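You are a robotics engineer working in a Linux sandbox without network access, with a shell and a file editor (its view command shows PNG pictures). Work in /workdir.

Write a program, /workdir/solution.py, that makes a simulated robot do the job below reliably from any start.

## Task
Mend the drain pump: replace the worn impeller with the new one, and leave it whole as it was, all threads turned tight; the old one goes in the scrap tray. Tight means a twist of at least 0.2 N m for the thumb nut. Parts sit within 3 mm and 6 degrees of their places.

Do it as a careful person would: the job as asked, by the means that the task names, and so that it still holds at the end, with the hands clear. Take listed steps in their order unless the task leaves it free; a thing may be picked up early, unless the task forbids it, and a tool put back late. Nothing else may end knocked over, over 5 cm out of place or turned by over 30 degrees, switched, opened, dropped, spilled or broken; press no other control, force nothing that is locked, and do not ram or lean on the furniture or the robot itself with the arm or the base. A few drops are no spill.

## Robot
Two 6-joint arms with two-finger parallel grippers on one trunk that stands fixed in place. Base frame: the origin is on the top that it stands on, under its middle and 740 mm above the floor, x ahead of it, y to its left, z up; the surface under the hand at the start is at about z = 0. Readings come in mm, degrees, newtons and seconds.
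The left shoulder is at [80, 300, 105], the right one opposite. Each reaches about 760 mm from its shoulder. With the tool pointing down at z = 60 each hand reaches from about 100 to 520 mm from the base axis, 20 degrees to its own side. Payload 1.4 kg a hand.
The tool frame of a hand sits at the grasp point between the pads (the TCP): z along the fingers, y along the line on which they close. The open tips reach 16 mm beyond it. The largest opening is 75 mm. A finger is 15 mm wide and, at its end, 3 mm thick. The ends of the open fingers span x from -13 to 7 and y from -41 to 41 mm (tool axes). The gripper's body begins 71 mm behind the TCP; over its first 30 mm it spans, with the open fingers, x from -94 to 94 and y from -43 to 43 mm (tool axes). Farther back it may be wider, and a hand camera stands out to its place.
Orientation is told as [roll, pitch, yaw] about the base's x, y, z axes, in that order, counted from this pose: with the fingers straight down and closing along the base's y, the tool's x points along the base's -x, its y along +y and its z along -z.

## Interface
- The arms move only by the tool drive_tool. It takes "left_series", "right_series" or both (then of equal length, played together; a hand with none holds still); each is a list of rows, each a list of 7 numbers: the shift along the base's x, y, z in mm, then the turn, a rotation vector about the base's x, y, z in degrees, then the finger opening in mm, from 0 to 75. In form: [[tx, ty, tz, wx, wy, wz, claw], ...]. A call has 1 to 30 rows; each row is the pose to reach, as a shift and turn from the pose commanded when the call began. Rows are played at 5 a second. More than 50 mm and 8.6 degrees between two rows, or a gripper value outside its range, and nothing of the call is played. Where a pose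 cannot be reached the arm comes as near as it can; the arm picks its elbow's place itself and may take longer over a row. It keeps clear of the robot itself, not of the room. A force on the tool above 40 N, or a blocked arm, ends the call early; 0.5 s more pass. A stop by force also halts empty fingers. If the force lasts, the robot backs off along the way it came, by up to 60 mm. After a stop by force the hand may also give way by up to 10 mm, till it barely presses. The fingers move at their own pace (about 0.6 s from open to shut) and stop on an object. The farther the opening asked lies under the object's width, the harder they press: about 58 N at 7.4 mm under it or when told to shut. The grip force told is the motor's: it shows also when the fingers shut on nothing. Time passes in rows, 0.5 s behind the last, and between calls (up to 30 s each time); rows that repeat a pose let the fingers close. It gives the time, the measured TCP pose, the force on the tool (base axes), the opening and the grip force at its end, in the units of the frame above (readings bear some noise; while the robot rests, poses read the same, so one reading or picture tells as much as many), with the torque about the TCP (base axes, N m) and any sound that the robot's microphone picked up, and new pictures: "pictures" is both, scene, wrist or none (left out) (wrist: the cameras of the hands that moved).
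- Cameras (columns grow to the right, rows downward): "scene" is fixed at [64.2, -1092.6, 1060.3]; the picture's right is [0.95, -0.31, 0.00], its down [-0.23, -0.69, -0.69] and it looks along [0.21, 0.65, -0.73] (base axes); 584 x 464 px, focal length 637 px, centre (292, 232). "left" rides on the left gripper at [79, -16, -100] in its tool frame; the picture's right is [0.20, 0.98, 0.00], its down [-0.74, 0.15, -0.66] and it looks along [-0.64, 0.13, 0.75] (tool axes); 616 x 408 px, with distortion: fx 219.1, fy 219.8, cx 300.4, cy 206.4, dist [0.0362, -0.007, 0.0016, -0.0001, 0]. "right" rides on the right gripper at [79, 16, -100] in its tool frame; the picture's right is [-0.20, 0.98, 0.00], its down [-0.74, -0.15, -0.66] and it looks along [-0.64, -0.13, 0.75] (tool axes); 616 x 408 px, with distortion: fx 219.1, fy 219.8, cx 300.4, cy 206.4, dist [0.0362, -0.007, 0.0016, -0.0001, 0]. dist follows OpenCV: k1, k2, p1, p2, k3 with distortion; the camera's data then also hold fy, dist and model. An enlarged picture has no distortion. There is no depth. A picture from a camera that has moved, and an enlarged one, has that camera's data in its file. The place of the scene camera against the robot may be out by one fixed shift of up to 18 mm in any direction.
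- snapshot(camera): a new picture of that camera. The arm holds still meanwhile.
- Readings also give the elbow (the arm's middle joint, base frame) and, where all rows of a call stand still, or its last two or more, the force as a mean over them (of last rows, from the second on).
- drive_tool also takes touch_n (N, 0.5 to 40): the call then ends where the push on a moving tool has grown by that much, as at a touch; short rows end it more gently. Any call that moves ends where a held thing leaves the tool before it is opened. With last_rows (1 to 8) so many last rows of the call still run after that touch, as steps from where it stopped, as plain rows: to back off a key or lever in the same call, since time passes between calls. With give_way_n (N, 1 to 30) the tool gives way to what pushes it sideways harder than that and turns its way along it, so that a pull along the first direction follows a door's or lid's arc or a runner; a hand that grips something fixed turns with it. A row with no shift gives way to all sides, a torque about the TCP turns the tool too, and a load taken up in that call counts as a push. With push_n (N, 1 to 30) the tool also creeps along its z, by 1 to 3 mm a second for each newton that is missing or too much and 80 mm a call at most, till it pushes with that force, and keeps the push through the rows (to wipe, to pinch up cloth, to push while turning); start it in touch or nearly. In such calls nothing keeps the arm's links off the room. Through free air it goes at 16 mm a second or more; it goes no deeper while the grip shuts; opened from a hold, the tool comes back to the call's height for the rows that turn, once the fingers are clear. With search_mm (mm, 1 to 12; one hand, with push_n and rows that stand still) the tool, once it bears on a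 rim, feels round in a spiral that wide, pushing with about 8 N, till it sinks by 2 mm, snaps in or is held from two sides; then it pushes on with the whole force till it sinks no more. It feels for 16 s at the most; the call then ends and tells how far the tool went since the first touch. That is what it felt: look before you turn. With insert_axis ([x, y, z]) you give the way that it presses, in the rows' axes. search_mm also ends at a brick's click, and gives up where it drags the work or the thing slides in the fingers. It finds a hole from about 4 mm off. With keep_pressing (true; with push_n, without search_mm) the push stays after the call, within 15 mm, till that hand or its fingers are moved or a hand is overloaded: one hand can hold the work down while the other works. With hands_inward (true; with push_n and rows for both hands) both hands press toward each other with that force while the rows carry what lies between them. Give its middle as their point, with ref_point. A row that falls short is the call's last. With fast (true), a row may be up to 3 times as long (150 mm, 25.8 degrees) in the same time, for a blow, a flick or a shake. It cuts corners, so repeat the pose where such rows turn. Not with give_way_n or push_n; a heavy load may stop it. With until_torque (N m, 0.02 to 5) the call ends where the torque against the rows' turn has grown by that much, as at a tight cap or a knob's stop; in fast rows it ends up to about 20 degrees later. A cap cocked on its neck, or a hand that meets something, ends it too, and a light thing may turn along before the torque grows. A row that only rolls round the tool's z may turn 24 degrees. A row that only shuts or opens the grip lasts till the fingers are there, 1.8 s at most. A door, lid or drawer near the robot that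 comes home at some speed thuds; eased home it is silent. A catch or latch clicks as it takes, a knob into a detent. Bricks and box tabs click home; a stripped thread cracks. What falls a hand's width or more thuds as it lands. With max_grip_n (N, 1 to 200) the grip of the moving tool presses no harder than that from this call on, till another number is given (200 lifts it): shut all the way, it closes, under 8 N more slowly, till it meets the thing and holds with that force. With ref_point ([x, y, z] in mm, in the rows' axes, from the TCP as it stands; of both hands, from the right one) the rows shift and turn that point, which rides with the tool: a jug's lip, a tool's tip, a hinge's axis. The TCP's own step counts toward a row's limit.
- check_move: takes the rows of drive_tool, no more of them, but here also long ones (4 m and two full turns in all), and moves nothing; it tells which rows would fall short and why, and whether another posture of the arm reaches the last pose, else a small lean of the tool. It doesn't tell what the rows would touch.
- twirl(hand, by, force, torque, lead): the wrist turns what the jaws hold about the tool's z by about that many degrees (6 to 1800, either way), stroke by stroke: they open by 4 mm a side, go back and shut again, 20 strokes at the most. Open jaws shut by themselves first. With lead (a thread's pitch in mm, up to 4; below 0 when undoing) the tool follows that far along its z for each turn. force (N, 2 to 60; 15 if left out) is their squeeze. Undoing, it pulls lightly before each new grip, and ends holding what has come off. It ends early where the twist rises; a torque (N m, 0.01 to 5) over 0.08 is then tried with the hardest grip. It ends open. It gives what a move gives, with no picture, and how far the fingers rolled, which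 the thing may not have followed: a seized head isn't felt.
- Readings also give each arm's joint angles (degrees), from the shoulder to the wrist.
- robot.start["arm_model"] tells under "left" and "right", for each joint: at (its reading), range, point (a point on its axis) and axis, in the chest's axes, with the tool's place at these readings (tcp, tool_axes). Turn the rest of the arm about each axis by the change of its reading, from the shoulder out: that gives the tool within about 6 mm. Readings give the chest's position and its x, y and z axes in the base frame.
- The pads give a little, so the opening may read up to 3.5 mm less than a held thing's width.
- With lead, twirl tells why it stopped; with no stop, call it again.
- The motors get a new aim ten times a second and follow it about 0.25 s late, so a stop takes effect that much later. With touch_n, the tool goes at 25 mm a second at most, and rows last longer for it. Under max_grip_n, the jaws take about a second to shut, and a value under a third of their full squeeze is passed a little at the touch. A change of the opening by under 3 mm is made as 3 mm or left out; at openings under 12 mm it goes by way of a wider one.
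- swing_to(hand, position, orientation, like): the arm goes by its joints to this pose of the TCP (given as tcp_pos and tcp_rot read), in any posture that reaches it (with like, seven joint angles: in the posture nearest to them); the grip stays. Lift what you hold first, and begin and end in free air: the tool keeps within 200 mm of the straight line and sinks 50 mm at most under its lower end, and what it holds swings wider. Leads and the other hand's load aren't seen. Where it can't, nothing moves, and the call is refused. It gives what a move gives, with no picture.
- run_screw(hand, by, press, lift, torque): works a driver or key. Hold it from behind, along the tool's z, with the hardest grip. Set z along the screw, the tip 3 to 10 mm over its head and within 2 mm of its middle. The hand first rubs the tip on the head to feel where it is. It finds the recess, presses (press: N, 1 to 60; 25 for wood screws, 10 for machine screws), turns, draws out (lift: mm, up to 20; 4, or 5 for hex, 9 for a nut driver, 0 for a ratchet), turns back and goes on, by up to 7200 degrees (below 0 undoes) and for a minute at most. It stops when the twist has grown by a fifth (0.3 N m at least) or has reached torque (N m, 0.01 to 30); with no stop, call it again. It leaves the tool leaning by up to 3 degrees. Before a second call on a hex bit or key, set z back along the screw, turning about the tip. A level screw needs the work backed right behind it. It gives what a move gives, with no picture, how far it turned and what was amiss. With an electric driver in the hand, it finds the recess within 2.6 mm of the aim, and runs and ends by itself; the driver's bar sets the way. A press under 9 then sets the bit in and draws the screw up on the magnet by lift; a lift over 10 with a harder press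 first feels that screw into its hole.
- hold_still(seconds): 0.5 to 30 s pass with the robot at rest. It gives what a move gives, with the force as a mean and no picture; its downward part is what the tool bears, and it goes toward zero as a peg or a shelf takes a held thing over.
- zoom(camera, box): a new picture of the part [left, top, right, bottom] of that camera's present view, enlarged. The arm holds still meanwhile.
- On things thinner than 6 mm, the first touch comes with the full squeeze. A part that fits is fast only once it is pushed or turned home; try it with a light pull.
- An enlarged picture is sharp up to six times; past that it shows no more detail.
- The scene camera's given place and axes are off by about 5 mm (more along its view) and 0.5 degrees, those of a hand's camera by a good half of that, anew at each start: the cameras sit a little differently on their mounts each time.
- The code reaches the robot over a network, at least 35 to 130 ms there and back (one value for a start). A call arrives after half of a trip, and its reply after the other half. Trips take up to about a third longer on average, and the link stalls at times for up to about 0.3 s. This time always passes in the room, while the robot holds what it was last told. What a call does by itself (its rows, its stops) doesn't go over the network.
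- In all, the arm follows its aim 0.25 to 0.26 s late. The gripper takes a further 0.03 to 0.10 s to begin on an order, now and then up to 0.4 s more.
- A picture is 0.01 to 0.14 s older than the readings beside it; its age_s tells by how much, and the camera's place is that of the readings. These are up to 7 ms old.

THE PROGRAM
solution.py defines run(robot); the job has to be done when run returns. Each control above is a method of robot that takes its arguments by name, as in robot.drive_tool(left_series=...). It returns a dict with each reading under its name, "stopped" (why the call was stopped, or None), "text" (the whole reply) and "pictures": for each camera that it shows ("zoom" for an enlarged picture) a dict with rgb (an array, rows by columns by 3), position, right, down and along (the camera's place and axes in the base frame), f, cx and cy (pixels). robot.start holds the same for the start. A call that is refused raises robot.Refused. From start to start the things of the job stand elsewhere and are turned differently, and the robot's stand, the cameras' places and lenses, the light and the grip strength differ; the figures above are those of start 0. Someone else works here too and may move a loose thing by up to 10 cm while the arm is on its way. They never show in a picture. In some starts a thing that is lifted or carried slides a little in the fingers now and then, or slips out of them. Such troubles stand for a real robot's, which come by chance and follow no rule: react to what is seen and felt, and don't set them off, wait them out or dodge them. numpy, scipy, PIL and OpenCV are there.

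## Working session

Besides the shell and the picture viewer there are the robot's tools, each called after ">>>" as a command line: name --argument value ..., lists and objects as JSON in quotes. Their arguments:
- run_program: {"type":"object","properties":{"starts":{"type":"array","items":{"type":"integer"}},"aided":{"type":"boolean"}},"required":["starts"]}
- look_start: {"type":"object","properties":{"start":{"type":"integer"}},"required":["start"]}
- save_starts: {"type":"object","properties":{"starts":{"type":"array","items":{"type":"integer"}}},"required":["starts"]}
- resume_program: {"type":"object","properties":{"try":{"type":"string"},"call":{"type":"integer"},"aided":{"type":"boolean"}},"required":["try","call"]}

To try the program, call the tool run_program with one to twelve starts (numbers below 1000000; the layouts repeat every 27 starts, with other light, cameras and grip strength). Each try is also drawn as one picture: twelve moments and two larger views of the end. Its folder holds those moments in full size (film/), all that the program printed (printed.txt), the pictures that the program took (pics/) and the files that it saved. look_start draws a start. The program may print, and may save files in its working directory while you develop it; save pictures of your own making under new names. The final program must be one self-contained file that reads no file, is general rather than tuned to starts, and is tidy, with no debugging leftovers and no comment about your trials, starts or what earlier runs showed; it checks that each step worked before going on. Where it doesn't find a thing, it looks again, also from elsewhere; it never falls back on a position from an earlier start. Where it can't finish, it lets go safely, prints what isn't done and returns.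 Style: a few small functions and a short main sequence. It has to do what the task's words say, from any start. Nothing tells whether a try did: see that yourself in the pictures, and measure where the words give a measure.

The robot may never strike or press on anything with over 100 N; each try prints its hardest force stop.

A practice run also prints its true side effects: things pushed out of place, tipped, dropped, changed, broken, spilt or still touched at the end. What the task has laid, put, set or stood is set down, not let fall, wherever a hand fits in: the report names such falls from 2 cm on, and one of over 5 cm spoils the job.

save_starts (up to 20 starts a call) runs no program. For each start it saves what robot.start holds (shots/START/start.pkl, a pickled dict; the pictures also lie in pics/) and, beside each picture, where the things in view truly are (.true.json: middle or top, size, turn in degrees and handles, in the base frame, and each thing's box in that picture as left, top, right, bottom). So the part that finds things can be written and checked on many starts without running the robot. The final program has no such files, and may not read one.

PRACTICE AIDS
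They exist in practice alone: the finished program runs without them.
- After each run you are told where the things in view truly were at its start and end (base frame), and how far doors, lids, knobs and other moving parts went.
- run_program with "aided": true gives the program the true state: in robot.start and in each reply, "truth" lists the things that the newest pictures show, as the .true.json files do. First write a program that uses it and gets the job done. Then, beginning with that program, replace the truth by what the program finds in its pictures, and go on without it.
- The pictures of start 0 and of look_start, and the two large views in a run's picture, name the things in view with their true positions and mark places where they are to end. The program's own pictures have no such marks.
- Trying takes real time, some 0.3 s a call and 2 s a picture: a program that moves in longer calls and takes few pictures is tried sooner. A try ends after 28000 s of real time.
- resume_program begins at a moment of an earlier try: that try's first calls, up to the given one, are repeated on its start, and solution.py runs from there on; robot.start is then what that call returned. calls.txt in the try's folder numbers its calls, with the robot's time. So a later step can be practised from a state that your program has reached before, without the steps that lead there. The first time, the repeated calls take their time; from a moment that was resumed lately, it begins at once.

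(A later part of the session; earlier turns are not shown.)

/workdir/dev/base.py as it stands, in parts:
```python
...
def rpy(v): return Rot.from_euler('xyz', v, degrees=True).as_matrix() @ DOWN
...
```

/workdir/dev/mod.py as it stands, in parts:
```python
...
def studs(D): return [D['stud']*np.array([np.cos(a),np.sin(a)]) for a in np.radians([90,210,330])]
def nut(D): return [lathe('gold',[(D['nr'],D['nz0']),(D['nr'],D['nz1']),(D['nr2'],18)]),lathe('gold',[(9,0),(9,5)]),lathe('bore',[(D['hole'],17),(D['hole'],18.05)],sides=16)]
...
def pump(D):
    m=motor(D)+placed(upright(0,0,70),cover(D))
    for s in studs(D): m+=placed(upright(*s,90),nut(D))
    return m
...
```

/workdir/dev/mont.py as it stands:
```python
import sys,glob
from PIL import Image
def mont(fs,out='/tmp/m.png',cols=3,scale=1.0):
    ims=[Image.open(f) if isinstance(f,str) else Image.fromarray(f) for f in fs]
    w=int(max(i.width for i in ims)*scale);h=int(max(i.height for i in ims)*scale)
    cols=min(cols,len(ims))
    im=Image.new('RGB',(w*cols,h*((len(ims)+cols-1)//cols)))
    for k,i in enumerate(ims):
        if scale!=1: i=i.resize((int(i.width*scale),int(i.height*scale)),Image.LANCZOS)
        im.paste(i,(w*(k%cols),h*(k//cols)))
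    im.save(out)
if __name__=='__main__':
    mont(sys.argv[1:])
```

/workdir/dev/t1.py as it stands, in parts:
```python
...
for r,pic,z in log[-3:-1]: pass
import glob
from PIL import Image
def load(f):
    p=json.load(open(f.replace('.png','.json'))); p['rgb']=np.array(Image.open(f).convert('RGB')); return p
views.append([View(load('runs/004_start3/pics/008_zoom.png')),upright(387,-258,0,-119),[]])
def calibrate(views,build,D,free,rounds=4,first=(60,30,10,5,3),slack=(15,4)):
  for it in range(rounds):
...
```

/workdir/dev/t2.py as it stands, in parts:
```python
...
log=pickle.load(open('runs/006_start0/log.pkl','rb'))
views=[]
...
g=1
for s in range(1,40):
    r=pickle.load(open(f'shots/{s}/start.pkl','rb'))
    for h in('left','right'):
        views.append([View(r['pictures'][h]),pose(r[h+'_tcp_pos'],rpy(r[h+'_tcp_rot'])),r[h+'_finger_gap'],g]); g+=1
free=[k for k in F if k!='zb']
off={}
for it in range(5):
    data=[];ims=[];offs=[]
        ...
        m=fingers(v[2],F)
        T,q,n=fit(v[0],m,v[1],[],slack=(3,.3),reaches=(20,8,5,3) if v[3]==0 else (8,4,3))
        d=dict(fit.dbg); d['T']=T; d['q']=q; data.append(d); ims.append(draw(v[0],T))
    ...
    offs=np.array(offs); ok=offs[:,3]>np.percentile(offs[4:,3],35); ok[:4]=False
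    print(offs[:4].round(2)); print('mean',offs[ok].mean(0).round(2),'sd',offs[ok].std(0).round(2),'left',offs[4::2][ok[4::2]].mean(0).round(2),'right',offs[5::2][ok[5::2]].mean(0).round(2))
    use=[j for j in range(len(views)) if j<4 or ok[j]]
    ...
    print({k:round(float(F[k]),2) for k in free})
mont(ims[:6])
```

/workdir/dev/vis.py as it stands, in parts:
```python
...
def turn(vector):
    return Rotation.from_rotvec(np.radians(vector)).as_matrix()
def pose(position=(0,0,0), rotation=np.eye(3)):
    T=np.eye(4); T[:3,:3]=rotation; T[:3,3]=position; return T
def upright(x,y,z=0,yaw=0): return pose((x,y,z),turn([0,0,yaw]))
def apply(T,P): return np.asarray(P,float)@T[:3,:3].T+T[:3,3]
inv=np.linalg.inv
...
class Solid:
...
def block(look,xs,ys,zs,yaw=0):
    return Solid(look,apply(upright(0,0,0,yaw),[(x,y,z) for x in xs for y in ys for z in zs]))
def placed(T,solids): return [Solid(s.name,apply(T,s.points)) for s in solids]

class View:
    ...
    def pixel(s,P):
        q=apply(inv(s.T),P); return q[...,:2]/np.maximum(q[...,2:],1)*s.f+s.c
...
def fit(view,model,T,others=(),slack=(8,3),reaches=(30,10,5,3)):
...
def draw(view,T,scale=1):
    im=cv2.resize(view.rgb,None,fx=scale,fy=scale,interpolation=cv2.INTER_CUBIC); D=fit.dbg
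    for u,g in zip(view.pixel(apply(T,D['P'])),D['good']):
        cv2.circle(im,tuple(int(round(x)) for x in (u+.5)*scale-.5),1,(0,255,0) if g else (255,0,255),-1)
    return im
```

View /tmp/m.png

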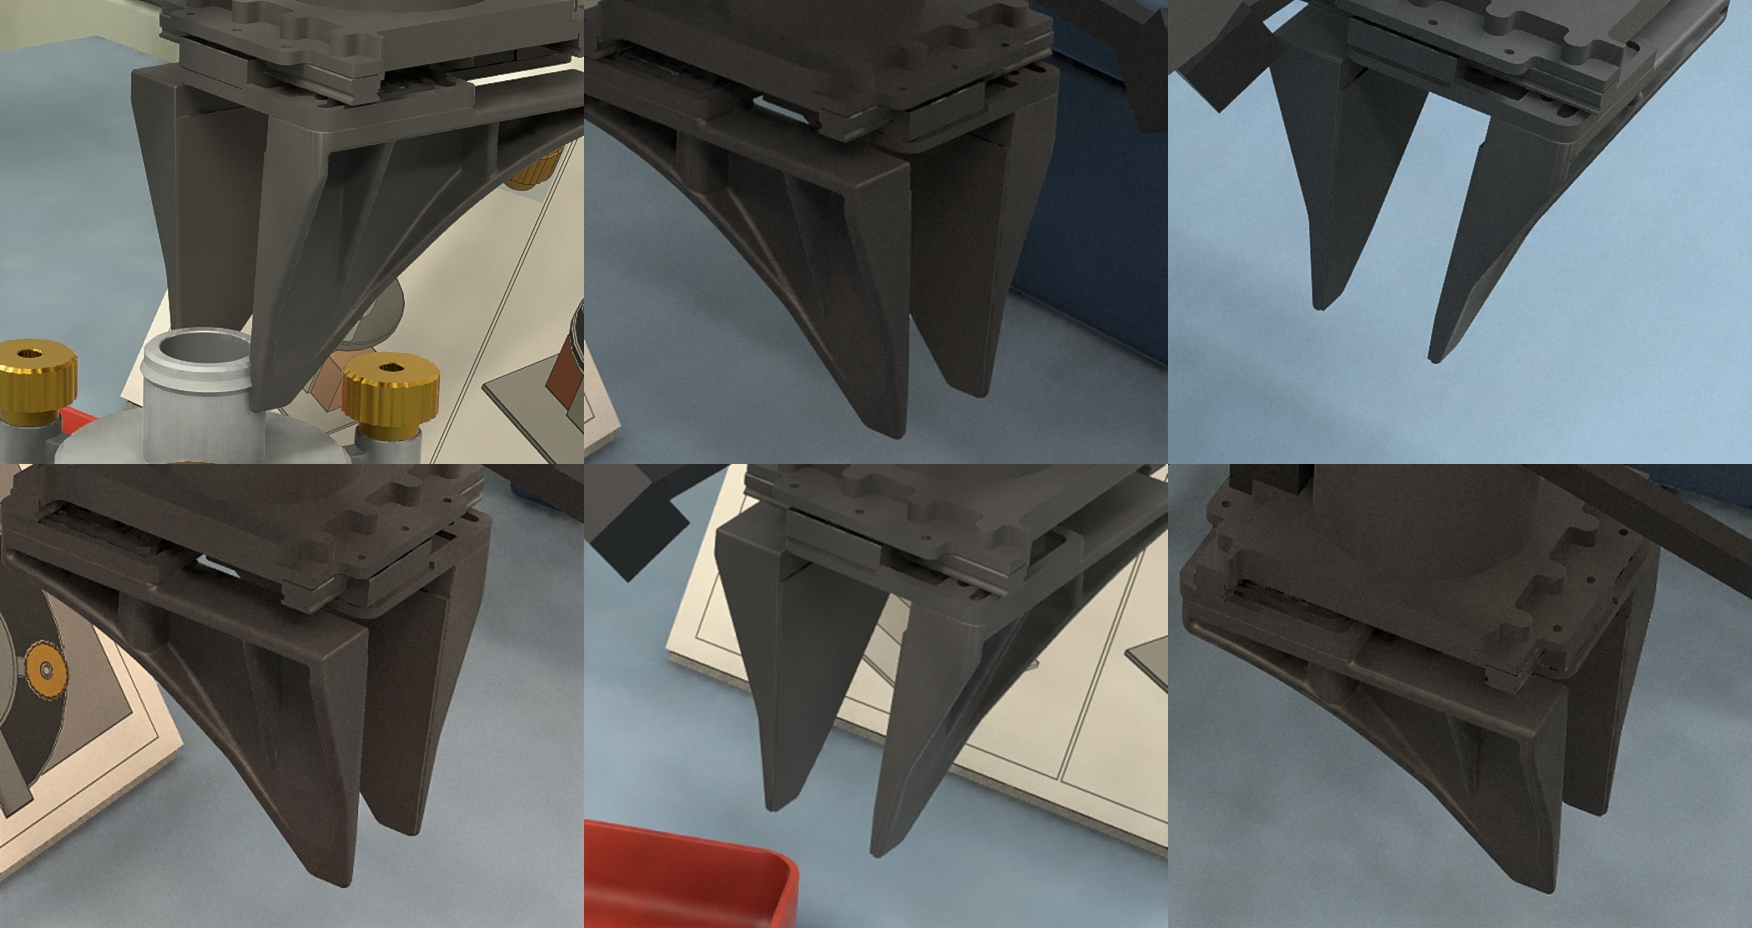

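```bash
cd /workdir; cat >> dev/mod.py <<'E'
F=dict(xf=5.,zt=16.,t0=2.2,xb0=-7.,y0=0.,zk=-3.,xk=6.,yk=.3,tk=5.,xbk=-20.,ybk=.3,xf2=7.,y2=1.,t2=18.,xb2=-48.,yb2=1.)
def fingers(gap,F=F):
    m=[]
    for s in (1,-1):
        h=gap/2
        tip=[(F['xf'],F['y0'],F['zt']),(F['xb0'],F['y0'],F['zt']),(F['xf'],F['t0'],F['zt']),(F['xb0'],F['t0'],F['zt'])]
        knee=[(F['xk'],F['yk'],F['zk']),(F['xbk'],F['ybk'],F['zk']),(F['xk'],F['tk'],F['zk']),(F['xbk'],3,F['zk'])]
        root=[(F['xf2'],F['y2'],-45),(F['xb2'],F['yb2'],-45),(F['xf2'],F['t2'],-45),(F['xb2'],4,-45)]
        m+=[Solid('finger',[(x,s*(h+y),z) for x,y,z in p]) for p in (tip+knee,knee+root)]
    return m
def body(): return [block('none',(-94,20),(-70,70),(-100,-36))]
E
python3 - <<'E'
s=open('dev/t2.py').read()
s=s.replace("""for s in range(1,40):
    r=pickle.load(open(f'shots/{s}/start.pkl','rb'))
    for h in('left','right'):
        views.append([View(r['pictures'][h]),pose(r[h+'_tcp_pos'],rpy(r[h+'_tcp_rot'])),r[h+'_finger_gap'],g]); g+=1
""","""import glob
for f in sorted(glob.glob('runs/007_*/log.pkl')):
    for h,r,z in pickle.load(open(f,'rb')):
        views.append([View(z),pose(r[h+'_tcp_pos'],rpy(r[h+'_tcp_rot'])),r[h+'_finger_gap'],g+(h=='right')])
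    g+=2
""").replace("m,v[1],[],slack=(3,.3),reaches=(20,8,5,3) if v[3]==0 else (8,4,3))","m,v[1],placed(v[1],body()),slack=(3,.3),reaches=(30,12,5,3))").replace("35); ok","25); ok").replace("range(5)","range(7)").replace("print(offs[:4].round(2)); ","").replace("mont(ims[:6])","mont(ims[4:10]); print(np.c_[offs[4:].reshape(-1,3,2,4)[:,:,0].reshape(-1,12),offs[4:].reshape(-1,3,2,4)[:,:,1].reshape(-1,12)].round(1))")
s="import numpy; numpy.set_printoptions(linewidth=200,suppress=True)\n"+s
open('dev/t2.py','w').write(s)
E
python3 dev/t2.py | tail -18
```

```text
mean [ 0.12 -0.16 -0.37  0.9 ] sd [2.37 1.46 2.22 0.06] left [-0.6   0.4  -0.49  0.88] right [ 0.83 -0.73 -0.25  0.91]
{'xf': 5.59, 'zt': 14.83, 't0': 2.9, 'xb0': -5.18, 'y0': 0.04, 'zk': -8.36, 'xk': 5.5, 'yk': 0.36, 'tk': 6.95, 'xbk': -27.26, 'ybk': 0.22, 'xf2': 6.69, 'y2': 3.68, 't2': 17.83, 'xb2': -47.99, 'yb2': 2.59}
mean [ 0.19 -0.15 -0.35  0.92] sd [2.4  1.49 2.24 0.05] left [-0.52  0.5  -0.48  0.9 ] right [ 0.84 -0.75 -0.22  0.93]
{'xf': 5.56, 'zt': 14.87, 't0': 2.92, 'xb0': -5.2, 'y0': 0.03, 'zk': -8.96, 'xk': 5.41, 'yk': 0.36, 'tk': 7.11, 'xbk': -28.04, 'ybk': 0.25, 'xf2': 7.04, 'y2': 3.84, 't2': 17.88, 'xb2': -47.99, 'yb2': 2.59}
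mean [ 0.19 -0.24 -0.43  0.93] sd [2.42 1.39 2.23 0.05] left [-0.64  0.38 -0.58  0.93] right [ 0.91 -0.77 -0.3   0.94]
{'xf': 5.69, 'zt': 14.74, 't0': 2.91, 'xb0': -5.06, 'y0': 0.03, 'zk': -9.9, 'xk': 5.55, 'yk': 0.38, 'tk': 7.27, 'xbk': -28.71, 'ybk': 0.26, 'xf2': 7.16, 'y2': 3.97, 't2': 18.28, 'xb2': -47.99, 'yb2': 2.59}
[[-0.9 -1.4  1.5  0.8 -0.6 -1.5  1.   0.8 -0.1 -1.6 -0.2  1.   1.4 -0.6  3.8  0.9  1.8 -0.4  2.9  0.9  2.8 -0.1  1.1  0.8]
 [-4.   0.4  3.   0.9 -3.9  0.3  2.8  0.9 -1.8 -0.2 -0.6  1.   4.9 -0.1 -5.5  1.   4.7 -0.3 -4.9  0.9  1.7 -1.1  0.   0.9]
 [ 0.1  0.1 -0.2  0.5 -0.2 -0.3  0.4  0.9  0.4 -0.4 -0.6  0.9 -1.  -0.5  2.3  1.  -1.  -0.4  2.1  0.9  0.6 -0.1 -0.6  0.9]
 [ 0.2  3.1 -0.1  0.7 -0.2  3.4  0.4  0.8  0.2  3.3 -0.4  1.  -3.7 -0.4  1.2  1.  -3.6 -0.4  0.6  1.  -2.6 -0.2 -1.2  1. ]
 [-0.7  0.6 -0.9  0.9 -1.   0.8 -0.4  0.9 -0.4  0.6 -1.2  1.   0.1  3.3  0.3  0.7 -0.1  3.2  0.7  0.7 -0.2  3.2  0.9  0.6]
 [ 2.3  3.9  1.9  0.7  2.1  4.   2.   0.8  3.   3.7  0.5  0.9  2.  -1.6 -1.4  0.8  1.7 -1.8 -0.8  0.6  1.6 -1.9 -0.7  0.5]
 [ 0.2 -1.2  1.7  0.9 -0.5 -1.2  3.   0.7  1.  -1.5  0.3  0.9  5.5 -0.  -3.6  1.   5.6 -0.1 -3.5  0.9  2.9 -0.8  1.   0.7]
 [ 1.6  1.6 -1.   1.   1.5  1.7 -0.8  1.   1.4  1.8 -0.7  1.   1.5 -0.9 -2.   1.   1.7 -0.9 -2.5  1.   0.6 -1.2 -0.7  1. ]
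 [-5.1  1.7 -3.5  0.7 -5.4  1.7 -3.3  0.9 -5.5  1.7 -3.2  1.  -0.1 -3.   2.1  0.7 -0.1 -2.9  1.7  0.9  0.8 -2.7  0.3  0.9]
 [ 0.2  2.2  0.1  0.5 -1.8  1.4  4.3  0.9  0.4  0.7  0.3  0.9  2.7 -0.6  0.3  0.9  2.4 -0.7  0.6  0.9  2.6 -0.5  0.5  0.9]
 [-0.9  0.1  1.1  0.6 -0.4  0.  -0.3  0.8 -0.2 -0.  -0.8  1.  -2.4 -3.   2.4  1.  -1.6 -2.6  0.8  1.  -0.7 -2.4 -0.6  1. ]
 [ 0.8 -2.1 -6.   1.   0.5 -2.  -5.4  1.  -1.5 -1.6 -2.2  0.9 -0.   0.7 -0.9  1.  -0.3  0.6 -0.5  0.9  0.3  0.8 -1.5  1. ]]
```

View /tmp/m.png

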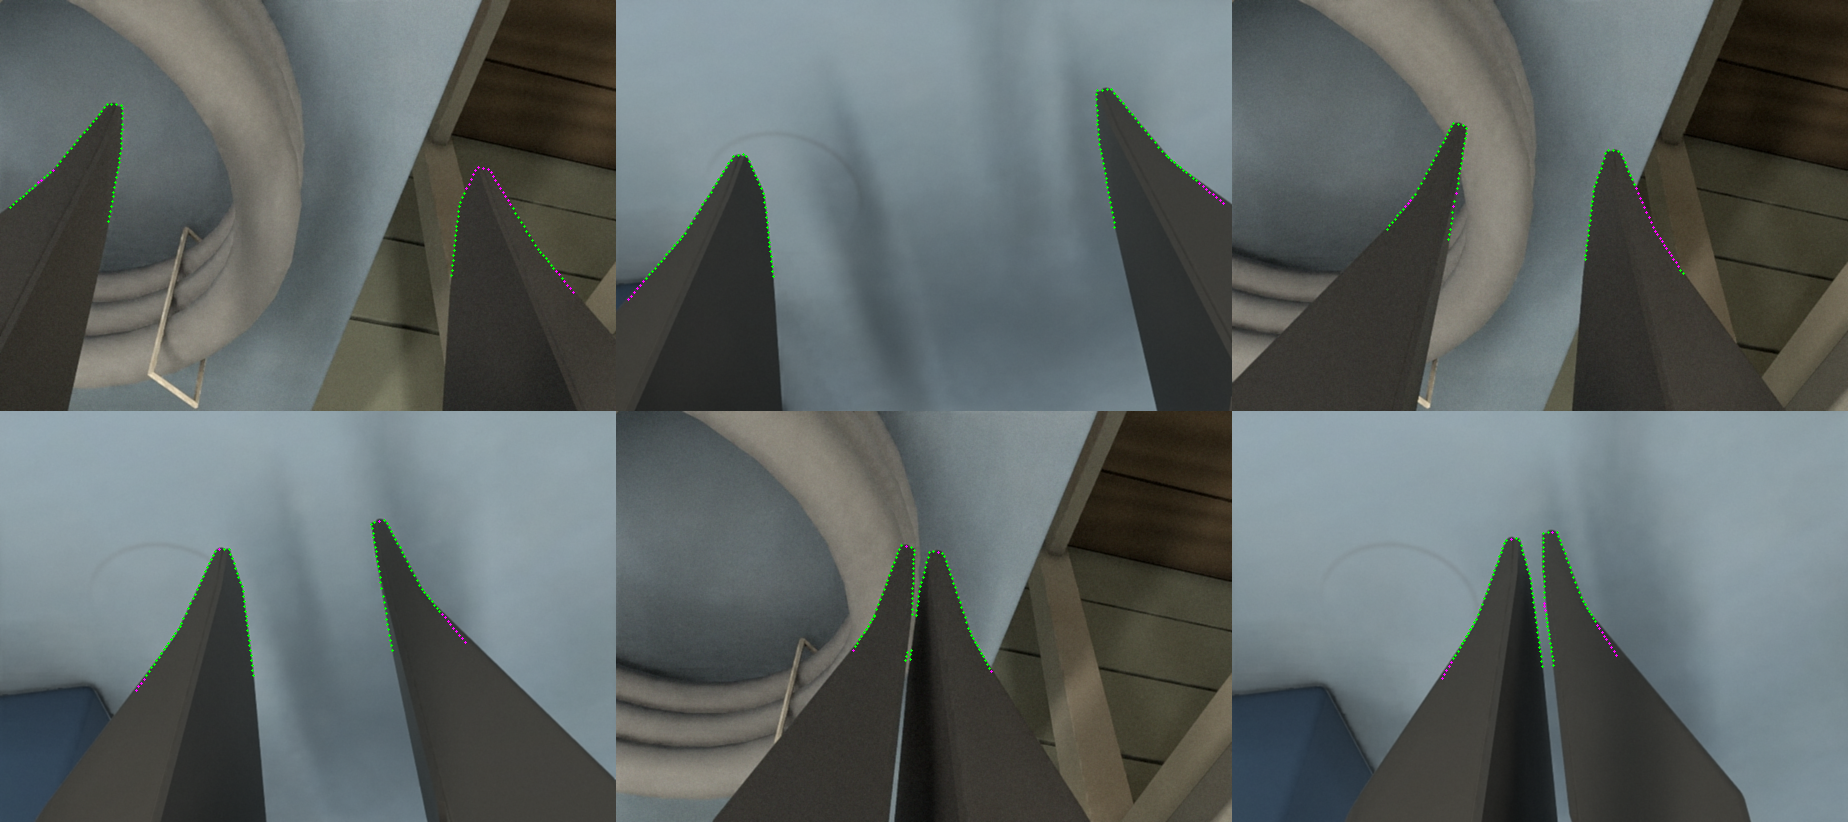

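```bash
cd /workdir; cat >> dev/mod.py <<'E'
F={'xf': 5.69, 'zt': 14.74, 't0': 2.91, 'xb0': -5.06, 'y0': 0.03, 'zk': -9.9, 'xk': 5.55, 'yk': 0.38, 'tk': 7.27, 'xbk': -28.71, 'ybk': 0.26, 'xf2': 7.16, 'y2': 3.97, 't2': 18.28, 'xb2': -47.99, 'yb2': 2.59}
fingers.__defaults__=(F,)
E
cat > dev/hand.py <<'E'
import pickle,os
from PIL import Image
np.set_printoptions(precision=1,suppress=True,linewidth=200)
DOWN=np.diag([-1.,1,-1])
def vrot(R): return np.degrees(Rotation.from_matrix(R).as_rotvec())
def eul(T): return Rotation.from_matrix(T[:3,:3]).as_euler('xyz',degrees=True)
def attitude(yaw,lean=0): return turn([0,0,yaw])@turn([0,-lean,0])@DOWN
def yaw_of(T): return np.degrees(np.arctan2(T[1,0],T[0,0]))
class Hand:
    n=0
    def __init__(s,robot,side,state=None):
        s.robot,s.side,s.r=robot,side,robot.start
        s.claw=float(np.clip(s.g('finger_gap'),0,75)); s.fix=np.eye(4)
        if state: s.__dict__.update(state)
        else:
            pic=robot.start['pictures'][side]; s.wide=View(pic); s.mount=inv(s.tool)@s.wide.T
    def state(s): return {k:getattr(s,k) for k in('wide','mount','fix','claw')}
    def g(s,k): return np.array(s.r[s.side+'_'+k])
    @property
    def tool(s): return pose(s.g('tcp_pos'),Rotation.from_euler('xyz',s.g('tcp_rot'),degrees=True).as_matrix()@DOWN)
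    def show(s,tag=''):
        print(tag,'t',s.r['clock'],'p',s.g('tcp_pos'),s.g('tcp_rot'),'F',s.g('force'),'T',(s.g('ft_torque')*100).astype(int),'gap',s.g('finger_gap'),s.g('gripper_force'),s.r['stopped'] or '',s.extra())
    def extra(s):
        return ' | '.join(l for l in s.r['text'].split('\n') if not l.startswith(('clock','left_','right_','chest','right joints allow','left joints allow')))
    def rows(s,rows,**k):
        s.r=s.robot.drive_tool(**{s.side+'_series':[[float(x) for x in r] for r in rows]},**k); s.claw=rows[-1][6]; return s.r
    def by(s,d=(0,0,0),w=(0,0,0),claw=None,step=25,hold=0,**k):
        d=np.array(d,float);w=np.array(w,float)
        n=max(1,int(np.ceil(max(np.linalg.norm(d)/step,np.linalg.norm(w)/8))))
        c=s.claw if claw is None else claw
        return s.rows([[*(d*min(1,i/n)),*(w*min(1,i/n)),c] for i in range(1,n+1+hold)],**k)
    def to(s,T,tries=1,tol=.6,**k):
        for i in range(tries):
            d=T[:3,3]-s.tool[:3,3]; w=vrot(T[:3,:3]@s.tool[:3,:3].T)
            if i and np.linalg.norm(d)<tol and np.linalg.norm(w)<tol: break
            s.by(d,w,**k)
    def zoom(s,P,radius):
        s.wide.T=s.tool@s.mount@s.fix; u=s.wide.pixel(P); h=radius/max(apply(inv(s.wide.T),P)[2],40)*s.wide.f; W,H=s.wide.size
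        h=min(max(h,H/12),H/2); half=np.array([h*W/H,h]); u=np.clip(u,half,s.wide.size-half)
        v=View(s.robot.zoom(camera=s.side,box=[int(round(x)) for x in (*(u-half),*(u+half))])['pictures']['zoom']); v.T=v.T@s.fix; return v
    def own(s): return placed(s.tool,fingers(s.g('finger_gap'))+body())
    def calibrate(s):
        s.fix=np.eye(4); v=s.zoom(s.tool[:3,3],40)
        T,q,n=fit(v,fingers(s.g('finger_gap')),s.tool,placed(s.tool,body()),slack=(3,.3),reaches=(30,12,5,3))
        s.fix=inv(v.T)@s.tool@inv(T)@v.T; print('cal',(inv(s.tool)@T)[:3,3],q)
    def see(s,model,T,P,radius,others=(),tag='',**k):
        v=s.zoom(apply(T,P),radius); T,q,n=fit(v,model,T,s.own()+list(others),**k)
        Hand.n+=1; Image.fromarray(draw(v,T)).save(f'fit{Hand.n:03d}.png'); print('  see',Hand.n,tag,T[:3,3],eul(T),round(q,2),n); s.v=v
        return T
def truth(r,name): return [x for x in r['truth'] if x['name']==name]
E
cat > dev/mk.sh <<'E'
#!/bin/bash
cd /workdir; cat dev/vis.py <(grep -v '^from vis' dev/mod.py) dev/hand.py dev/$1.py > solution.py
E
chmod +x dev/mk.sh
cat > dev/e4.py <<'E'
def run(robot):
    a=Hand(robot,'right'); t=truth(robot.start,'drain pump motor')[0]
    P=upright(*t['centre'][:2],0,t['yaw']); M=pump(D)
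    a.calibrate()
    a.by([0,0,40]); c=P[:3,3]; az=np.degrees(np.arctan2(c[1]+300,c[0]-60))
    for dy,lean in ((0,10),(60,0),(-60,0),(0,0)):
        a.to(pose(c+[0,0,160],attitude(az+dy,lean)),2); a.show()
        P=a.see(M,P,(0,0,90),80,slack=(15,4),reaches=(60,30,10,5,3))
    st=min(studs(D),key=lambda s:np.linalg.norm(apply(P,[*s,0])[:2]-[60,-300]))
    for z in (135,125,113.5,113.5):
        g=P@pose((*st,z),attitude(az-yaw_of(P))); a.to(g,4,claw=40); a.show()
        P=a.see(M,P,(*st*.5,95),70,slack=(5,2)); print('rel',(inv(P)@a.tool)[:3,3]-[*st,0],vrot(P[:3,:3].T@g[:3,:3]@DOWN))
    pickle.dump((a.state(),P,st),open('/tmp/state.pkl','wb'))
    for i in range(3):
        a.r=robot.twirl(hand='right',by=-360,lead=-1); a.show('twirl'); a.claw=float(a.g('finger_gap'))
        P=a.see(M,P,(*st*.5,95),70,slack=(5,2)); print('rel',(inv(P)@a.tool)[:3,3]-[*st,0])
        N=a.see(nut(D),P@upright(*st,90+i),(0,0,10),25,slack=(3,1)); print('nut',(inv(P)@N)[:3,3]-[*st,0])
        print([(x['name'],x['centre'],x['yaw'],x['tilt']) for x in robot.snapshot(camera='scene')['truth'] if x['name'] in('thumb nut','drain pump motor')])
E
dev/mk.sh e4
```

```text
(no output)
```

>>> run_program --starts '[1]' --aided true

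```text
start 1: the program crashed; ended at 30 s after 32 calls; force stops 0; side effects: none; picture: runs/008_start1/film.png
truly, at the start (base frame, mm): drain pump motor middle [290.0, -362.0, 51.0], turned -47.0 degrees; new impeller middle [466.0, -344.0, 12.0], turned -158.0 degrees; pump cover middle [287.0, -365.0, 96.0], turned -47.0 degrees; thumb nut middle [330.0, -324.0, 99.0], turned -47.0 degrees; thumb nut middle [236.0, -346.0, 99.0], turned -47.0 degrees; thumb nut middle [303.0, -417.0, 99.0], turned -47.0 degrees; pump scrap top [266.0, -129.0, 4.0], turned -75.0 degrees; coiled drain hose middle [460.0, 210.0, 39.0], turned -90.0 degrees; tool case middle [470.0, -830.0, 58.0], turned -2.0 degrees
truly, at the end (base frame, mm): drain pump motor middle [290.0, -362.0, 51.0], turned -47.0 degrees; new impeller middle [466.0, -344.0, 12.0], turned -158.0 degrees; pump cover middle [287.0, -365.0, 96.0], turned -47.0 degrees; thumb nut middle [330.0, -324.0, 99.0], turned -47.0 degrees; thumb nut middle [236.0, -346.0, 99.0], turned -47.0 degrees; pump scrap top [266.0, -129.0, 4.0], turned -75.0 degrees; coiled drain hose middle [460.0, 210.0, 39.0], turned -90.0 degrees; scrap tray middle [266.0, -129.0, 14.0], turned -75.0 degrees; leaflet middle [656.0, -223.0, 133.0], turned -93.0 degrees
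cal [ 1.4 -0.6  3.9] 0.917910447761194
 t 5.0 p [ 290.5 -361.5  159.9] [ -0.1 -10.1 -14.9] F [ 2.  -1.2  1.9] T [4 2 9] gap 75.1 0.0  
  see 1  [ 289.2 -363.7   -0.3] [ -0.9   0.3 -48. ] 0.92 469
 t 8.4 p [ 290.1 -361.6  159.7] [ 0.   0.  45.2] F [-2.9  0.3 -2.5] T [ 4 -7 -3] gap 75.1 0.1  
  see 2  [ 288.2 -363.3   -0. ] [ -1.2   0.  -47.9] 0.91 478
 t 13.6 p [ 288.  -362.2  159.7] [ -0.4   0.3 -75.4] F [ 3.7 -0.4  2.4] T [-3  7  7] gap 75.1 0.1  
  see 3  [ 287.1 -364.5   -0. ] [ -0.8   0.6 -48.3] 0.93 470
 t 17.0 p [ 288.9 -361.9  159.6] [  0.2   0.3 -15.2] F [-3.9 -0.1 -2.2] T [-2  3  0] gap 75.1 0.0  
  see 4  [ 288.5 -363.3   -0.2] [ -1.1   0.4 -47.9] 0.95 472
 t 21.0 p [ 236.8 -345.8  135.4] [ -0.9   0.8 -15.5] F [ 1.2  0.7 -0.4] T [ 1  3 -1] gap 40.0 0.1  
  see 5  [ 288.  -366.3   -0.1] [ -1.1  -0.  -48.1] 0.97 241
rel [ -0.9   1.  135.1] [ 0.1  0.5 33. ]
 t 23.0 p [ 236.8 -347.3  125.5] [ -0.9   0.7 -15.2] F [1.9 0.1 0.8] T [-1  4 -9] gap 40.0 0.1  
  see 6  [ 288.1 -366.4   -0.3] [ -1.1  -0.  -48.1] 0.95 229
rel [  0.    0.1 125.2] [ 0.  -0.1 33. ]
 t 26.6 p [ 236.4 -347.6  112.7] [ -0.9   0.7 -15.1] F [-1.5  1.9 -2.6] T [-1  0  3] gap 40.0 0.0  
  see 7  [ 288.  -366.1   -0.1] [ -1.   -0.1 -48.2] 0.95 215
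rel [  0.5  -0.2 112.4] [-0.1  0.1 33.1]
 t 30.2 p [ 237.3 -347.5  114.4] [ -0.9   0.3 -15.1] F [ 2.4 -0.1  0.4] T [3 1 5] gap 40.0 0.1  
  see 8  [ 288.1 -365.8   -0.1] [ -1.1  -0.1 -48.1] 0.94 218
rel [  1.1   0.2 114.1] [ 0. -0. 33.]
Traceback (most recent call last):
  File "solution.py", line 225, in run
    pickle.dump((a.state(),P,st),open('/tmp/state.pkl','wb'))
    ~~~~~~~~~~~^^^^^^^^^^^^^^^^^^^^^^^^^^^^^^^^^^^^^^^^^^^^^^
_pickle.PicklingError: Can't pickle <class '<run_path>.View'>: import of module '<run_path>' failed
```

```bash
cd /workdir; python3 - <<'E'
s=open('dev/hand.py').read()
s=s.replace("if state: s.__dict__.update(state)","if state: s.__dict__.update(state); s.wide=View(s.pic)").replace("pic=robot.start['pictures'][side]; s.wide","s.pic=pic=robot.start['pictures'][side]; s.wide").replace("('wide','mount'","('pic','mount'")
open('dev/hand.py','w').write(s)
s=open('dev/e4.py').read()
s=s.replace("((0,10),(60,0),(-60,0),(0,0))","((0,0),)").replace("/tmp/state.pkl","state.pkl")
open('dev/e4.py','w').write(s)
E
dev/mk.sh e4
```

```text
(no output)
```

>>> run_program --starts '[1]' --aided true

```text
start 1: the program ran to its end; ended at 220 s after 33 calls; force stops 0; side effects: none; picture: runs/009_start1/film.png
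truly, at the start (base frame, mm): drain pump motor middle [290.0, -362.0, 51.0], turned -47.0 degrees; new impeller middle [466.0, -344.0, 12.0], turned -158.0 degrees; pump cover middle [287.0, -365.0, 96.0], turned -47.0 degrees; thumb nut middle [330.0, -324.0, 99.0], turned -47.0 degrees; thumb nut middle [236.0, -346.0, 99.0], turned -47.0 degrees; thumb nut middle [303.0, -417.0, 99.0], turned -47.0 degrees; pump scrap top [266.0, -129.0, 4.0], turned -75.0 degrees; coiled drain hose middle [460.0, 210.0, 39.0], turned -90.0 degrees; tool case middle [470.0, -830.0, 58.0], turned -2.0 degrees
truly, at the end (base frame, mm): drain pump motor middle [290.0, -362.0, 51.0], turned -47.0 degrees; new impeller middle [466.0, -344.0, 12.0], turned -158.0 degrees; pump cover middle [287.0, -364.0, 96.0], turned -47.0 degrees; thumb nut middle [330.0, -324.0, 99.0], turned -47.0 degrees; thumb nut middle [236.0, -346.0, 99.0], turned 41.0 degrees; thumb nut middle [303.0, -417.0, 99.0], turned -47.0 degrees; worn impeller middle [290.0, -362.0, 82.0], turned -47.0 degrees; pump scrap top [266.0, -129.0, 4.0], turned -75.0 degrees; coiled drain hose middle [460.0, 210.0, 39.0], turned -90.0 degrees; scrap tray middle [266.0, -129.0, 14.0], turned -75.0 degrees; leaflet middle [656.0, -223.0, 133.0], turned -93.0 degrees
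.4] [  0.1   0.2 -15.2] F [ 3.6 -1.1  1.7] T [ 4  2 11] gap 75.1 0.0  
  see 1  [ 288.5 -364.     0. ] [ -1.1   0.2 -48. ] 0.95 466
 t 9.1 p [ 237.1 -345.2  135.3] [ -1.1   0.7 -15.2] F [-0.3 -0.8  0.6] T [ 6 -4  5] gap 40.0 0.1  
  see 2  [ 287.9 -365.6   -0.3] [ -1.2  -0.  -47.9] 0.95 244
rel [ -0.7   1.1 135.1] [ 0.2  0.2 32.8]
 t 12.8 p [ 236.5 -346.7  124.6] [ -1.1   0.7 -14.9] F [ 2.  -0.8  1.4] T [4 1 1] gap 40.0 0.0  
  see 3  [ 288.4 -365.6    0.2] [ -1.1  -0.1 -47.9] 0.93 225
rel [ -0.1  -0.3 124. ] [-0.1  0.1 32.8]
 t 14.7 p [ 236.4 -346.6  114.2] [ -1.    0.4 -15. ] F [ 1.5 -0.8  1.1] T [6 1 3] gap 40.0 0.0  
  see 4  [ 288.4 -365.2   -0.3] [ -1.1  -0.1 -47.9] 0.92 215
rel [ -0.   -0.3 114. ] [-0.  -0.  32.9]
 t 16.8 p [ 236.5 -346.3  114.1] [ -1.    0.4 -15.2] F [-0.3 -0.1  1.4] T [0 1 3] gap 40.0 0.0  
  see 5  [ 288.5 -365.1   -0.3] [ -1.1  -0.  -47.9] 0.92 215
rel [ -0.2  -0.2 113.9] [ 0.  -0.  32.8]
twirl t 96.3 p [ 233.7 -345.1  107.8] [  0.9   0.5 116.4] F [ 0.1 -0.4  0. ] T [ 0 -1  0] gap 74.9 0.1  fingers rolled: -113.0 | strokes: 5
  see 6  [ 286.5 -364.1   -0.8] [ -1.1   0.2 -47.9] 0.91 432
rel [ -1.3  -0.5 107.9]
  see 7  [ 234.8 -347.1   91.8] [ -1.2   0.2 -47.9] 0.54 140
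nut [ 1.  -0.7 91.9]
[('drain pump motor', [290.0, -362.0, 51.0], -47.0, 0), ('thumb nut', [330.0, -324.0, 99.0], -47.0, 0), ('thumb nut', [236.0, -346.0, 99.0], 50.0, 0), ('thumb nut', [303.0, -417.0, 99.0], -47.0, 0)]
twirl t 169.2 p [ 231.5 -340.6  111.8] [  1.9   1.1 118.9] F [ 0.9 -0.9  0.6] T [2 1 1] gap 75.1 0.1  fingers rolled: -3.0 | strokes: 3
  see 8  [ 286.7 -364.    -0.4] [ -1.    0.1 -48. ] 0.92 442
rel [ -6.1   0.6 111.6]
  see 9  [ 235.1 -346.4   91.5] [ -1.1   0.1 -47.9] 0.57 161
nut [ 0.7 -0.2 91.3]
[('drain pump motor', [290.0, -362.0, 51.0], -47.0, 0), ('thumb nut', [330.0, -324.0, 99.0], -47.0, 0), ('thumb nut', [236.0, -346.0, 99.0], 50.0, 0), ('thumb nut', [302.0, -417.0, 99.0], -47.0, 0)]
twirl t 219.7 p [ 225.  -332.2  115.3] [  2.3   0.4 121.4] F [0.8 0.4 0.9] T [-1  1  3] gap 0.0 0.1 the grip shut on nothing fingers rolled: 0.0 | strokes: 0 | stopped: the grip shut on nothing
  see 10  [ 286.6 -364.7   -0.3] [ -1.    0.1 -48.1] 0.89 446
rel [-17.1   1.7 114.9]
  see 11  [ 234.9 -346.9   91.8] [ -1.    0.2 -48.1] 0.49 149
nut [ 0.5 -0.3 91.5]
[('drain pump motor', [290.0, -362.0, 51.0], -47.0, 0), ('thumb nut', [330.0, -324.0, 99.0], -47.0, 0), ('thumb nut', [236.0, -346.0, 99.0], 41.0, 0), ('thumb nut', [303.0, -417.0, 99.0], -47.0, 0)]
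```

```bash
cd /workdir; python3 dev/mont.py runs/009_start1/fit00[5-9].png runs/009_start1/fit010.png; tail -12 runs/009_start1/calls.txt
```

```text
22 96.3 s twirl
23 96.4 s zoom
24 96.7 s zoom
25 97.0 s snapshot
26 169.2 s twirl
27 169.3 s zoom
28 169.7 s zoom
29 169.9 s snapshot
30 219.7 s twirl
31 219.8 s zoom
32 220.2 s zoom
33 220.4 s snapshot
```

View /tmp/m.png

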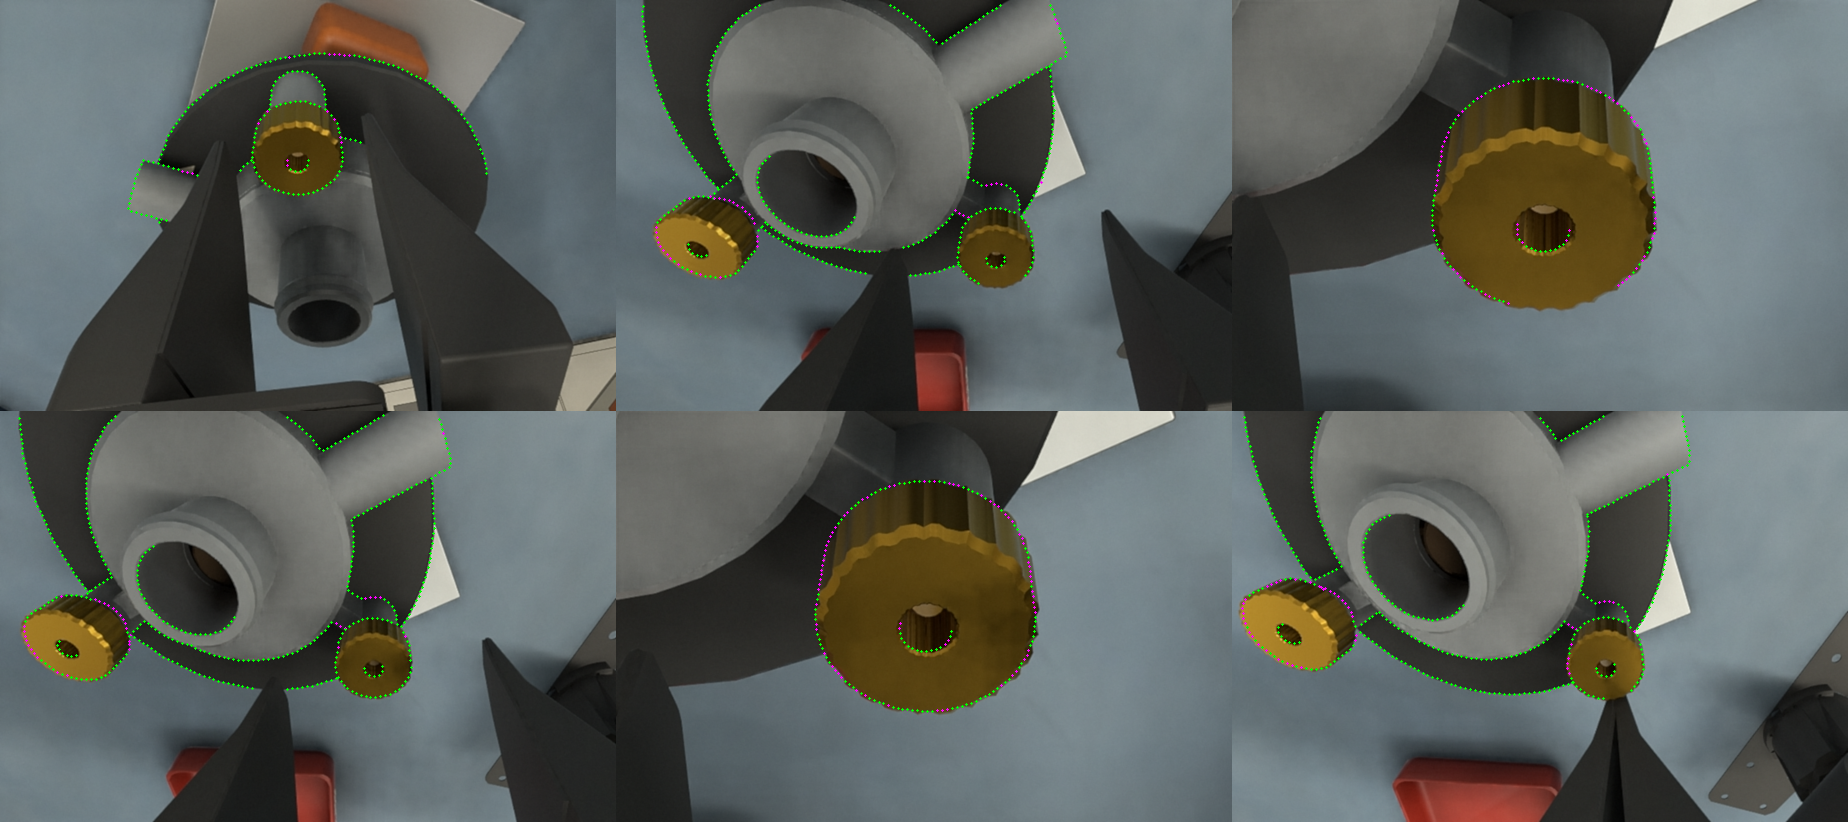

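```bash
cd /workdir; cat > dev/e5.py <<'E'
def run(robot):
    state,P,st=pickle.load(open('/workdir/runs/009_start1/state.pkl','rb'))
    a=Hand(robot,'right',state); M=pump(D); c=apply(P,[*st,0]); az=np.degrees(np.arctan2(c[1]+300,c[0]-60))
    h=0
    import time
    for i in range(12):
        g=P@pose((*st,113.5+h),attitude(az-60-yaw_of(P))); a.to(g,1,claw=36); a.show('back'); a.to(g,2)
        P=a.see(M,P,(*st*.5,95),70,slack=(5,2))
        g=P@pose((*st,113.5+h),attitude(az-60-yaw_of(P))); a.to(g,2)
        print('rel',(inv(P)@a.tool)[:3,3]-[*st,0])
        a.by(claw=0); a.show('shut')
        for k in range(4 if i==0 else 1):
            a.by(w=P[:3,2]*(30 if i==0 else 120)); a.show('turn')
        P=a.see(M,P,(*st*.5,95),70,slack=(5,2)); print('rel',(inv(P)@a.tool)[:3,3]-[*st,0])
        N=a.see(nut(D),P@upright(*st,90+h),(0,0,10),40,slack=(3,.1)); h=(inv(P)@N)[2,3]-90; print('nut',(inv(P)@N)[:3,3]-[*st,0])
        print([(x['centre'],x['yaw'],x['tilt']) for x in robot.snapshot(camera='right')['truth'] if x['name'] in('thumb nut','drain pump motor')],time.time()%1000)
        a.by(claw=36)
    pickle.dump((a.state(),P,st),open('state.pkl','wb'))
E
dev/mk.sh e5
```

```text
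(no output)
```

>>> resume_program --try "runs/009_start1" --call 21 --aided true

```text
start 1: the program ran to its end; ended at 185 s after 145 calls; force stops 0; side effects: none; picture: runs/010_start1/film.png
truly, at the start (base frame, mm): drain pump motor middle [290.0, -362.0, 51.0], turned -47.0 degrees; new impeller middle [466.0, -344.0, 12.0], turned -158.0 degrees; pump cover middle [287.0, -365.0, 96.0], turned -47.0 degrees; thumb nut middle [330.0, -324.0, 99.0], turned -47.0 degrees; thumb nut middle [236.0, -346.0, 99.0], turned -47.0 degrees; thumb nut middle [303.0, -417.0, 99.0], turned -47.0 degrees; pump scrap top [266.0, -129.0, 4.0], turned -75.0 degrees; coiled drain hose middle [460.0, 210.0, 39.0], turned -90.0 degrees; tool case middle [470.0, -830.0, 58.0], turned -2.0 degrees
truly, at the end (base frame, mm): drain pump motor middle [282.0, -364.0, 51.0], turned -42.0 degrees; new impeller middle [466.0, -344.0, 12.0], turned -158.0 degrees; pump cover middle [280.0, -366.0, 96.0], turned -42.0 degrees; thumb nut middle [319.0, -322.0, 99.0], turned -42.0 degrees; thumb nut middle [227.0, -352.0, 103.0], turned -61.0 degrees; thumb nut middle [299.0, -417.0, 99.0], turned -42.0 degrees; pump scrap top [266.0, -129.0, 4.0], turned -75.0 degrees; coiled drain hose middle [460.0, 210.0, 39.0], turned -90.0 degrees; scrap tray middle [266.0, -129.0, 14.0], turned -75.0 degrees; leaflet middle [656.0, -223.0, 133.0], turned -93.0 degrees
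82.3 -365.5    0.8] [ -1.3   0.4 -44.3] 0.76 324
rel [  0.3  -0.4 115.8]
  see 27  [ 230.  -350.9   94.5] [ -1.3   0.4 -44.3] 0.79 67
nut [ 0.2 -0.2 92.7]
[([284.0, -363.0, 51.0], -43.0, 0), ([323.0, -323.0, 99.0], -43.0, 0), ([230.0, -351.0, 102.0], -61.0, 0), ([301.0, -417.0, 99.0], -43.0, 0)] 643.2381756305695
back t 147.8 p [ 236.  -351.7  119.4] [ -1.6  -0.5 -73.7] F [ 3.5 -2.   1.9] T [ 4 -6 11] gap 36.4 0.0  
  see 28  [ 280.4 -367.4   -0.7] [ -1.2   0.7 -44.8] 0.82 309
rel [ -1.7  -0.9 115.7]
shut t 151.6 p [ 230.4 -351.8  116.1] [ -0.7   0.4 -75.2] F [ 0.1 -0.5  1.5] T [-1 -4 -6] gap 24.3 53.3  
turn t 155.2 p [ 229.3 -351.1  116.7] [ 0.   1.5 44. ] F [ 3.1 -1.6  3.2] T [19  5 -7] gap 24.3 53.3  
  see 29  [ 282.4 -365.4    0.1] [ -1.1   0.2 -44.1] 0.76 329
rel [  0.1  -1.  115.9]
  see 30  [ 229.6 -350.5   93.6] [ -1.1   0.2 -44.1] 0.9 69
nut [-0.   0.  92.8]
[([284.0, -363.0, 51.0], -43.0, 0), ([322.0, -322.0, 99.0], -43.0, 0), ([229.0, -351.0, 102.0], 59.0, 0), ([300.0, -417.0, 99.0], -43.0, 0)] 683.8576505184174
back t 161.0 p [ 230.  -351.7  115.7] [ -0.7  -0.1 -73.2] F [ 2.7 -0.6  3. ] T [1 1 4] gap 36.4 0.1  
  see 31  [ 279.3 -365.6   -1.1] [ -1.    1.6 -43.9] 0.81 306
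rel [  0.8  -0.  117. ]
shut t 165.6 p [ 229.9 -352.9  117.8] [ -1.5   0.8 -75.2] F [ 0.   2.3 -0.7] T [-6 -4  0] gap 24.3 53.6  
turn t 169.2 p [ 228.4 -352.8  118.5] [ 2.   0.9 43.8] F [2.9 1.1 0.6] T [-41 -31  -8] gap 24.3 53.3  
  see 32  [ 280.8 -366.5    0.4] [ -1.2   0.1 -43.1] 0.76 333
rel [  0.6  -0.3 117.4]
  see 33  [ 227.5 -352.6   94.5] [ -1.2   0.1 -43.1] 0.81 70
nut [-0.1 -0.3 93.4]
[([282.0, -364.0, 51.0], -42.0, 0), ([320.0, -322.0, 99.0], -42.0, 0), ([228.0, -352.0, 103.0], 179.0, 0), ([300.0, -417.0, 99.0], -42.0, 0)] 708.0419008731842
back t 174.6 p [ 232.9 -355.1  118.5] [ -1.5  -0.4 -74.1] F [ 2.6 -0.6  1.6] T [-1 -6  6] gap 36.4 0.1  
  see 34  [ 277.9 -367.4   -1. ] [ -1.3   1.  -43.6] 0.79 312
rel [ -2.   -1.2 115.4]
shut t 179.2 p [ 227.4 -352.4  115.8] [ -1.3   0.7 -75.4] F [-2.   2.5  0.9] T [  5 -13  -6] gap 24.5 53.2  
turn t 182.8 p [ 226.3 -353.6  116.8] [ 0.9  2.2 43.7] F [ 2.6 -0.6  0.6] T [ -8  -1 -12] gap 24.5 52.4  
  see 35  [ 280.6 -365.6    0.6] [ -1.    0.2 -42.8] 0.75 319
rel [  0.2  -2.  115.6]
  see 36  [ 227.1 -352.3   94.8] [ -1.    0.2 -42.8] 0.79 58
nut [-0.  -0.1 93.6]
[([282.0, -364.0, 51.0], -42.0, 0), ([319.0, -322.0, 99.0], -42.0, 0), ([227.0, -352.0, 103.0], -61.0, 0), ([299.0, -417.0, 99.0], -42.0, 0)] 729.3338756561279
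```

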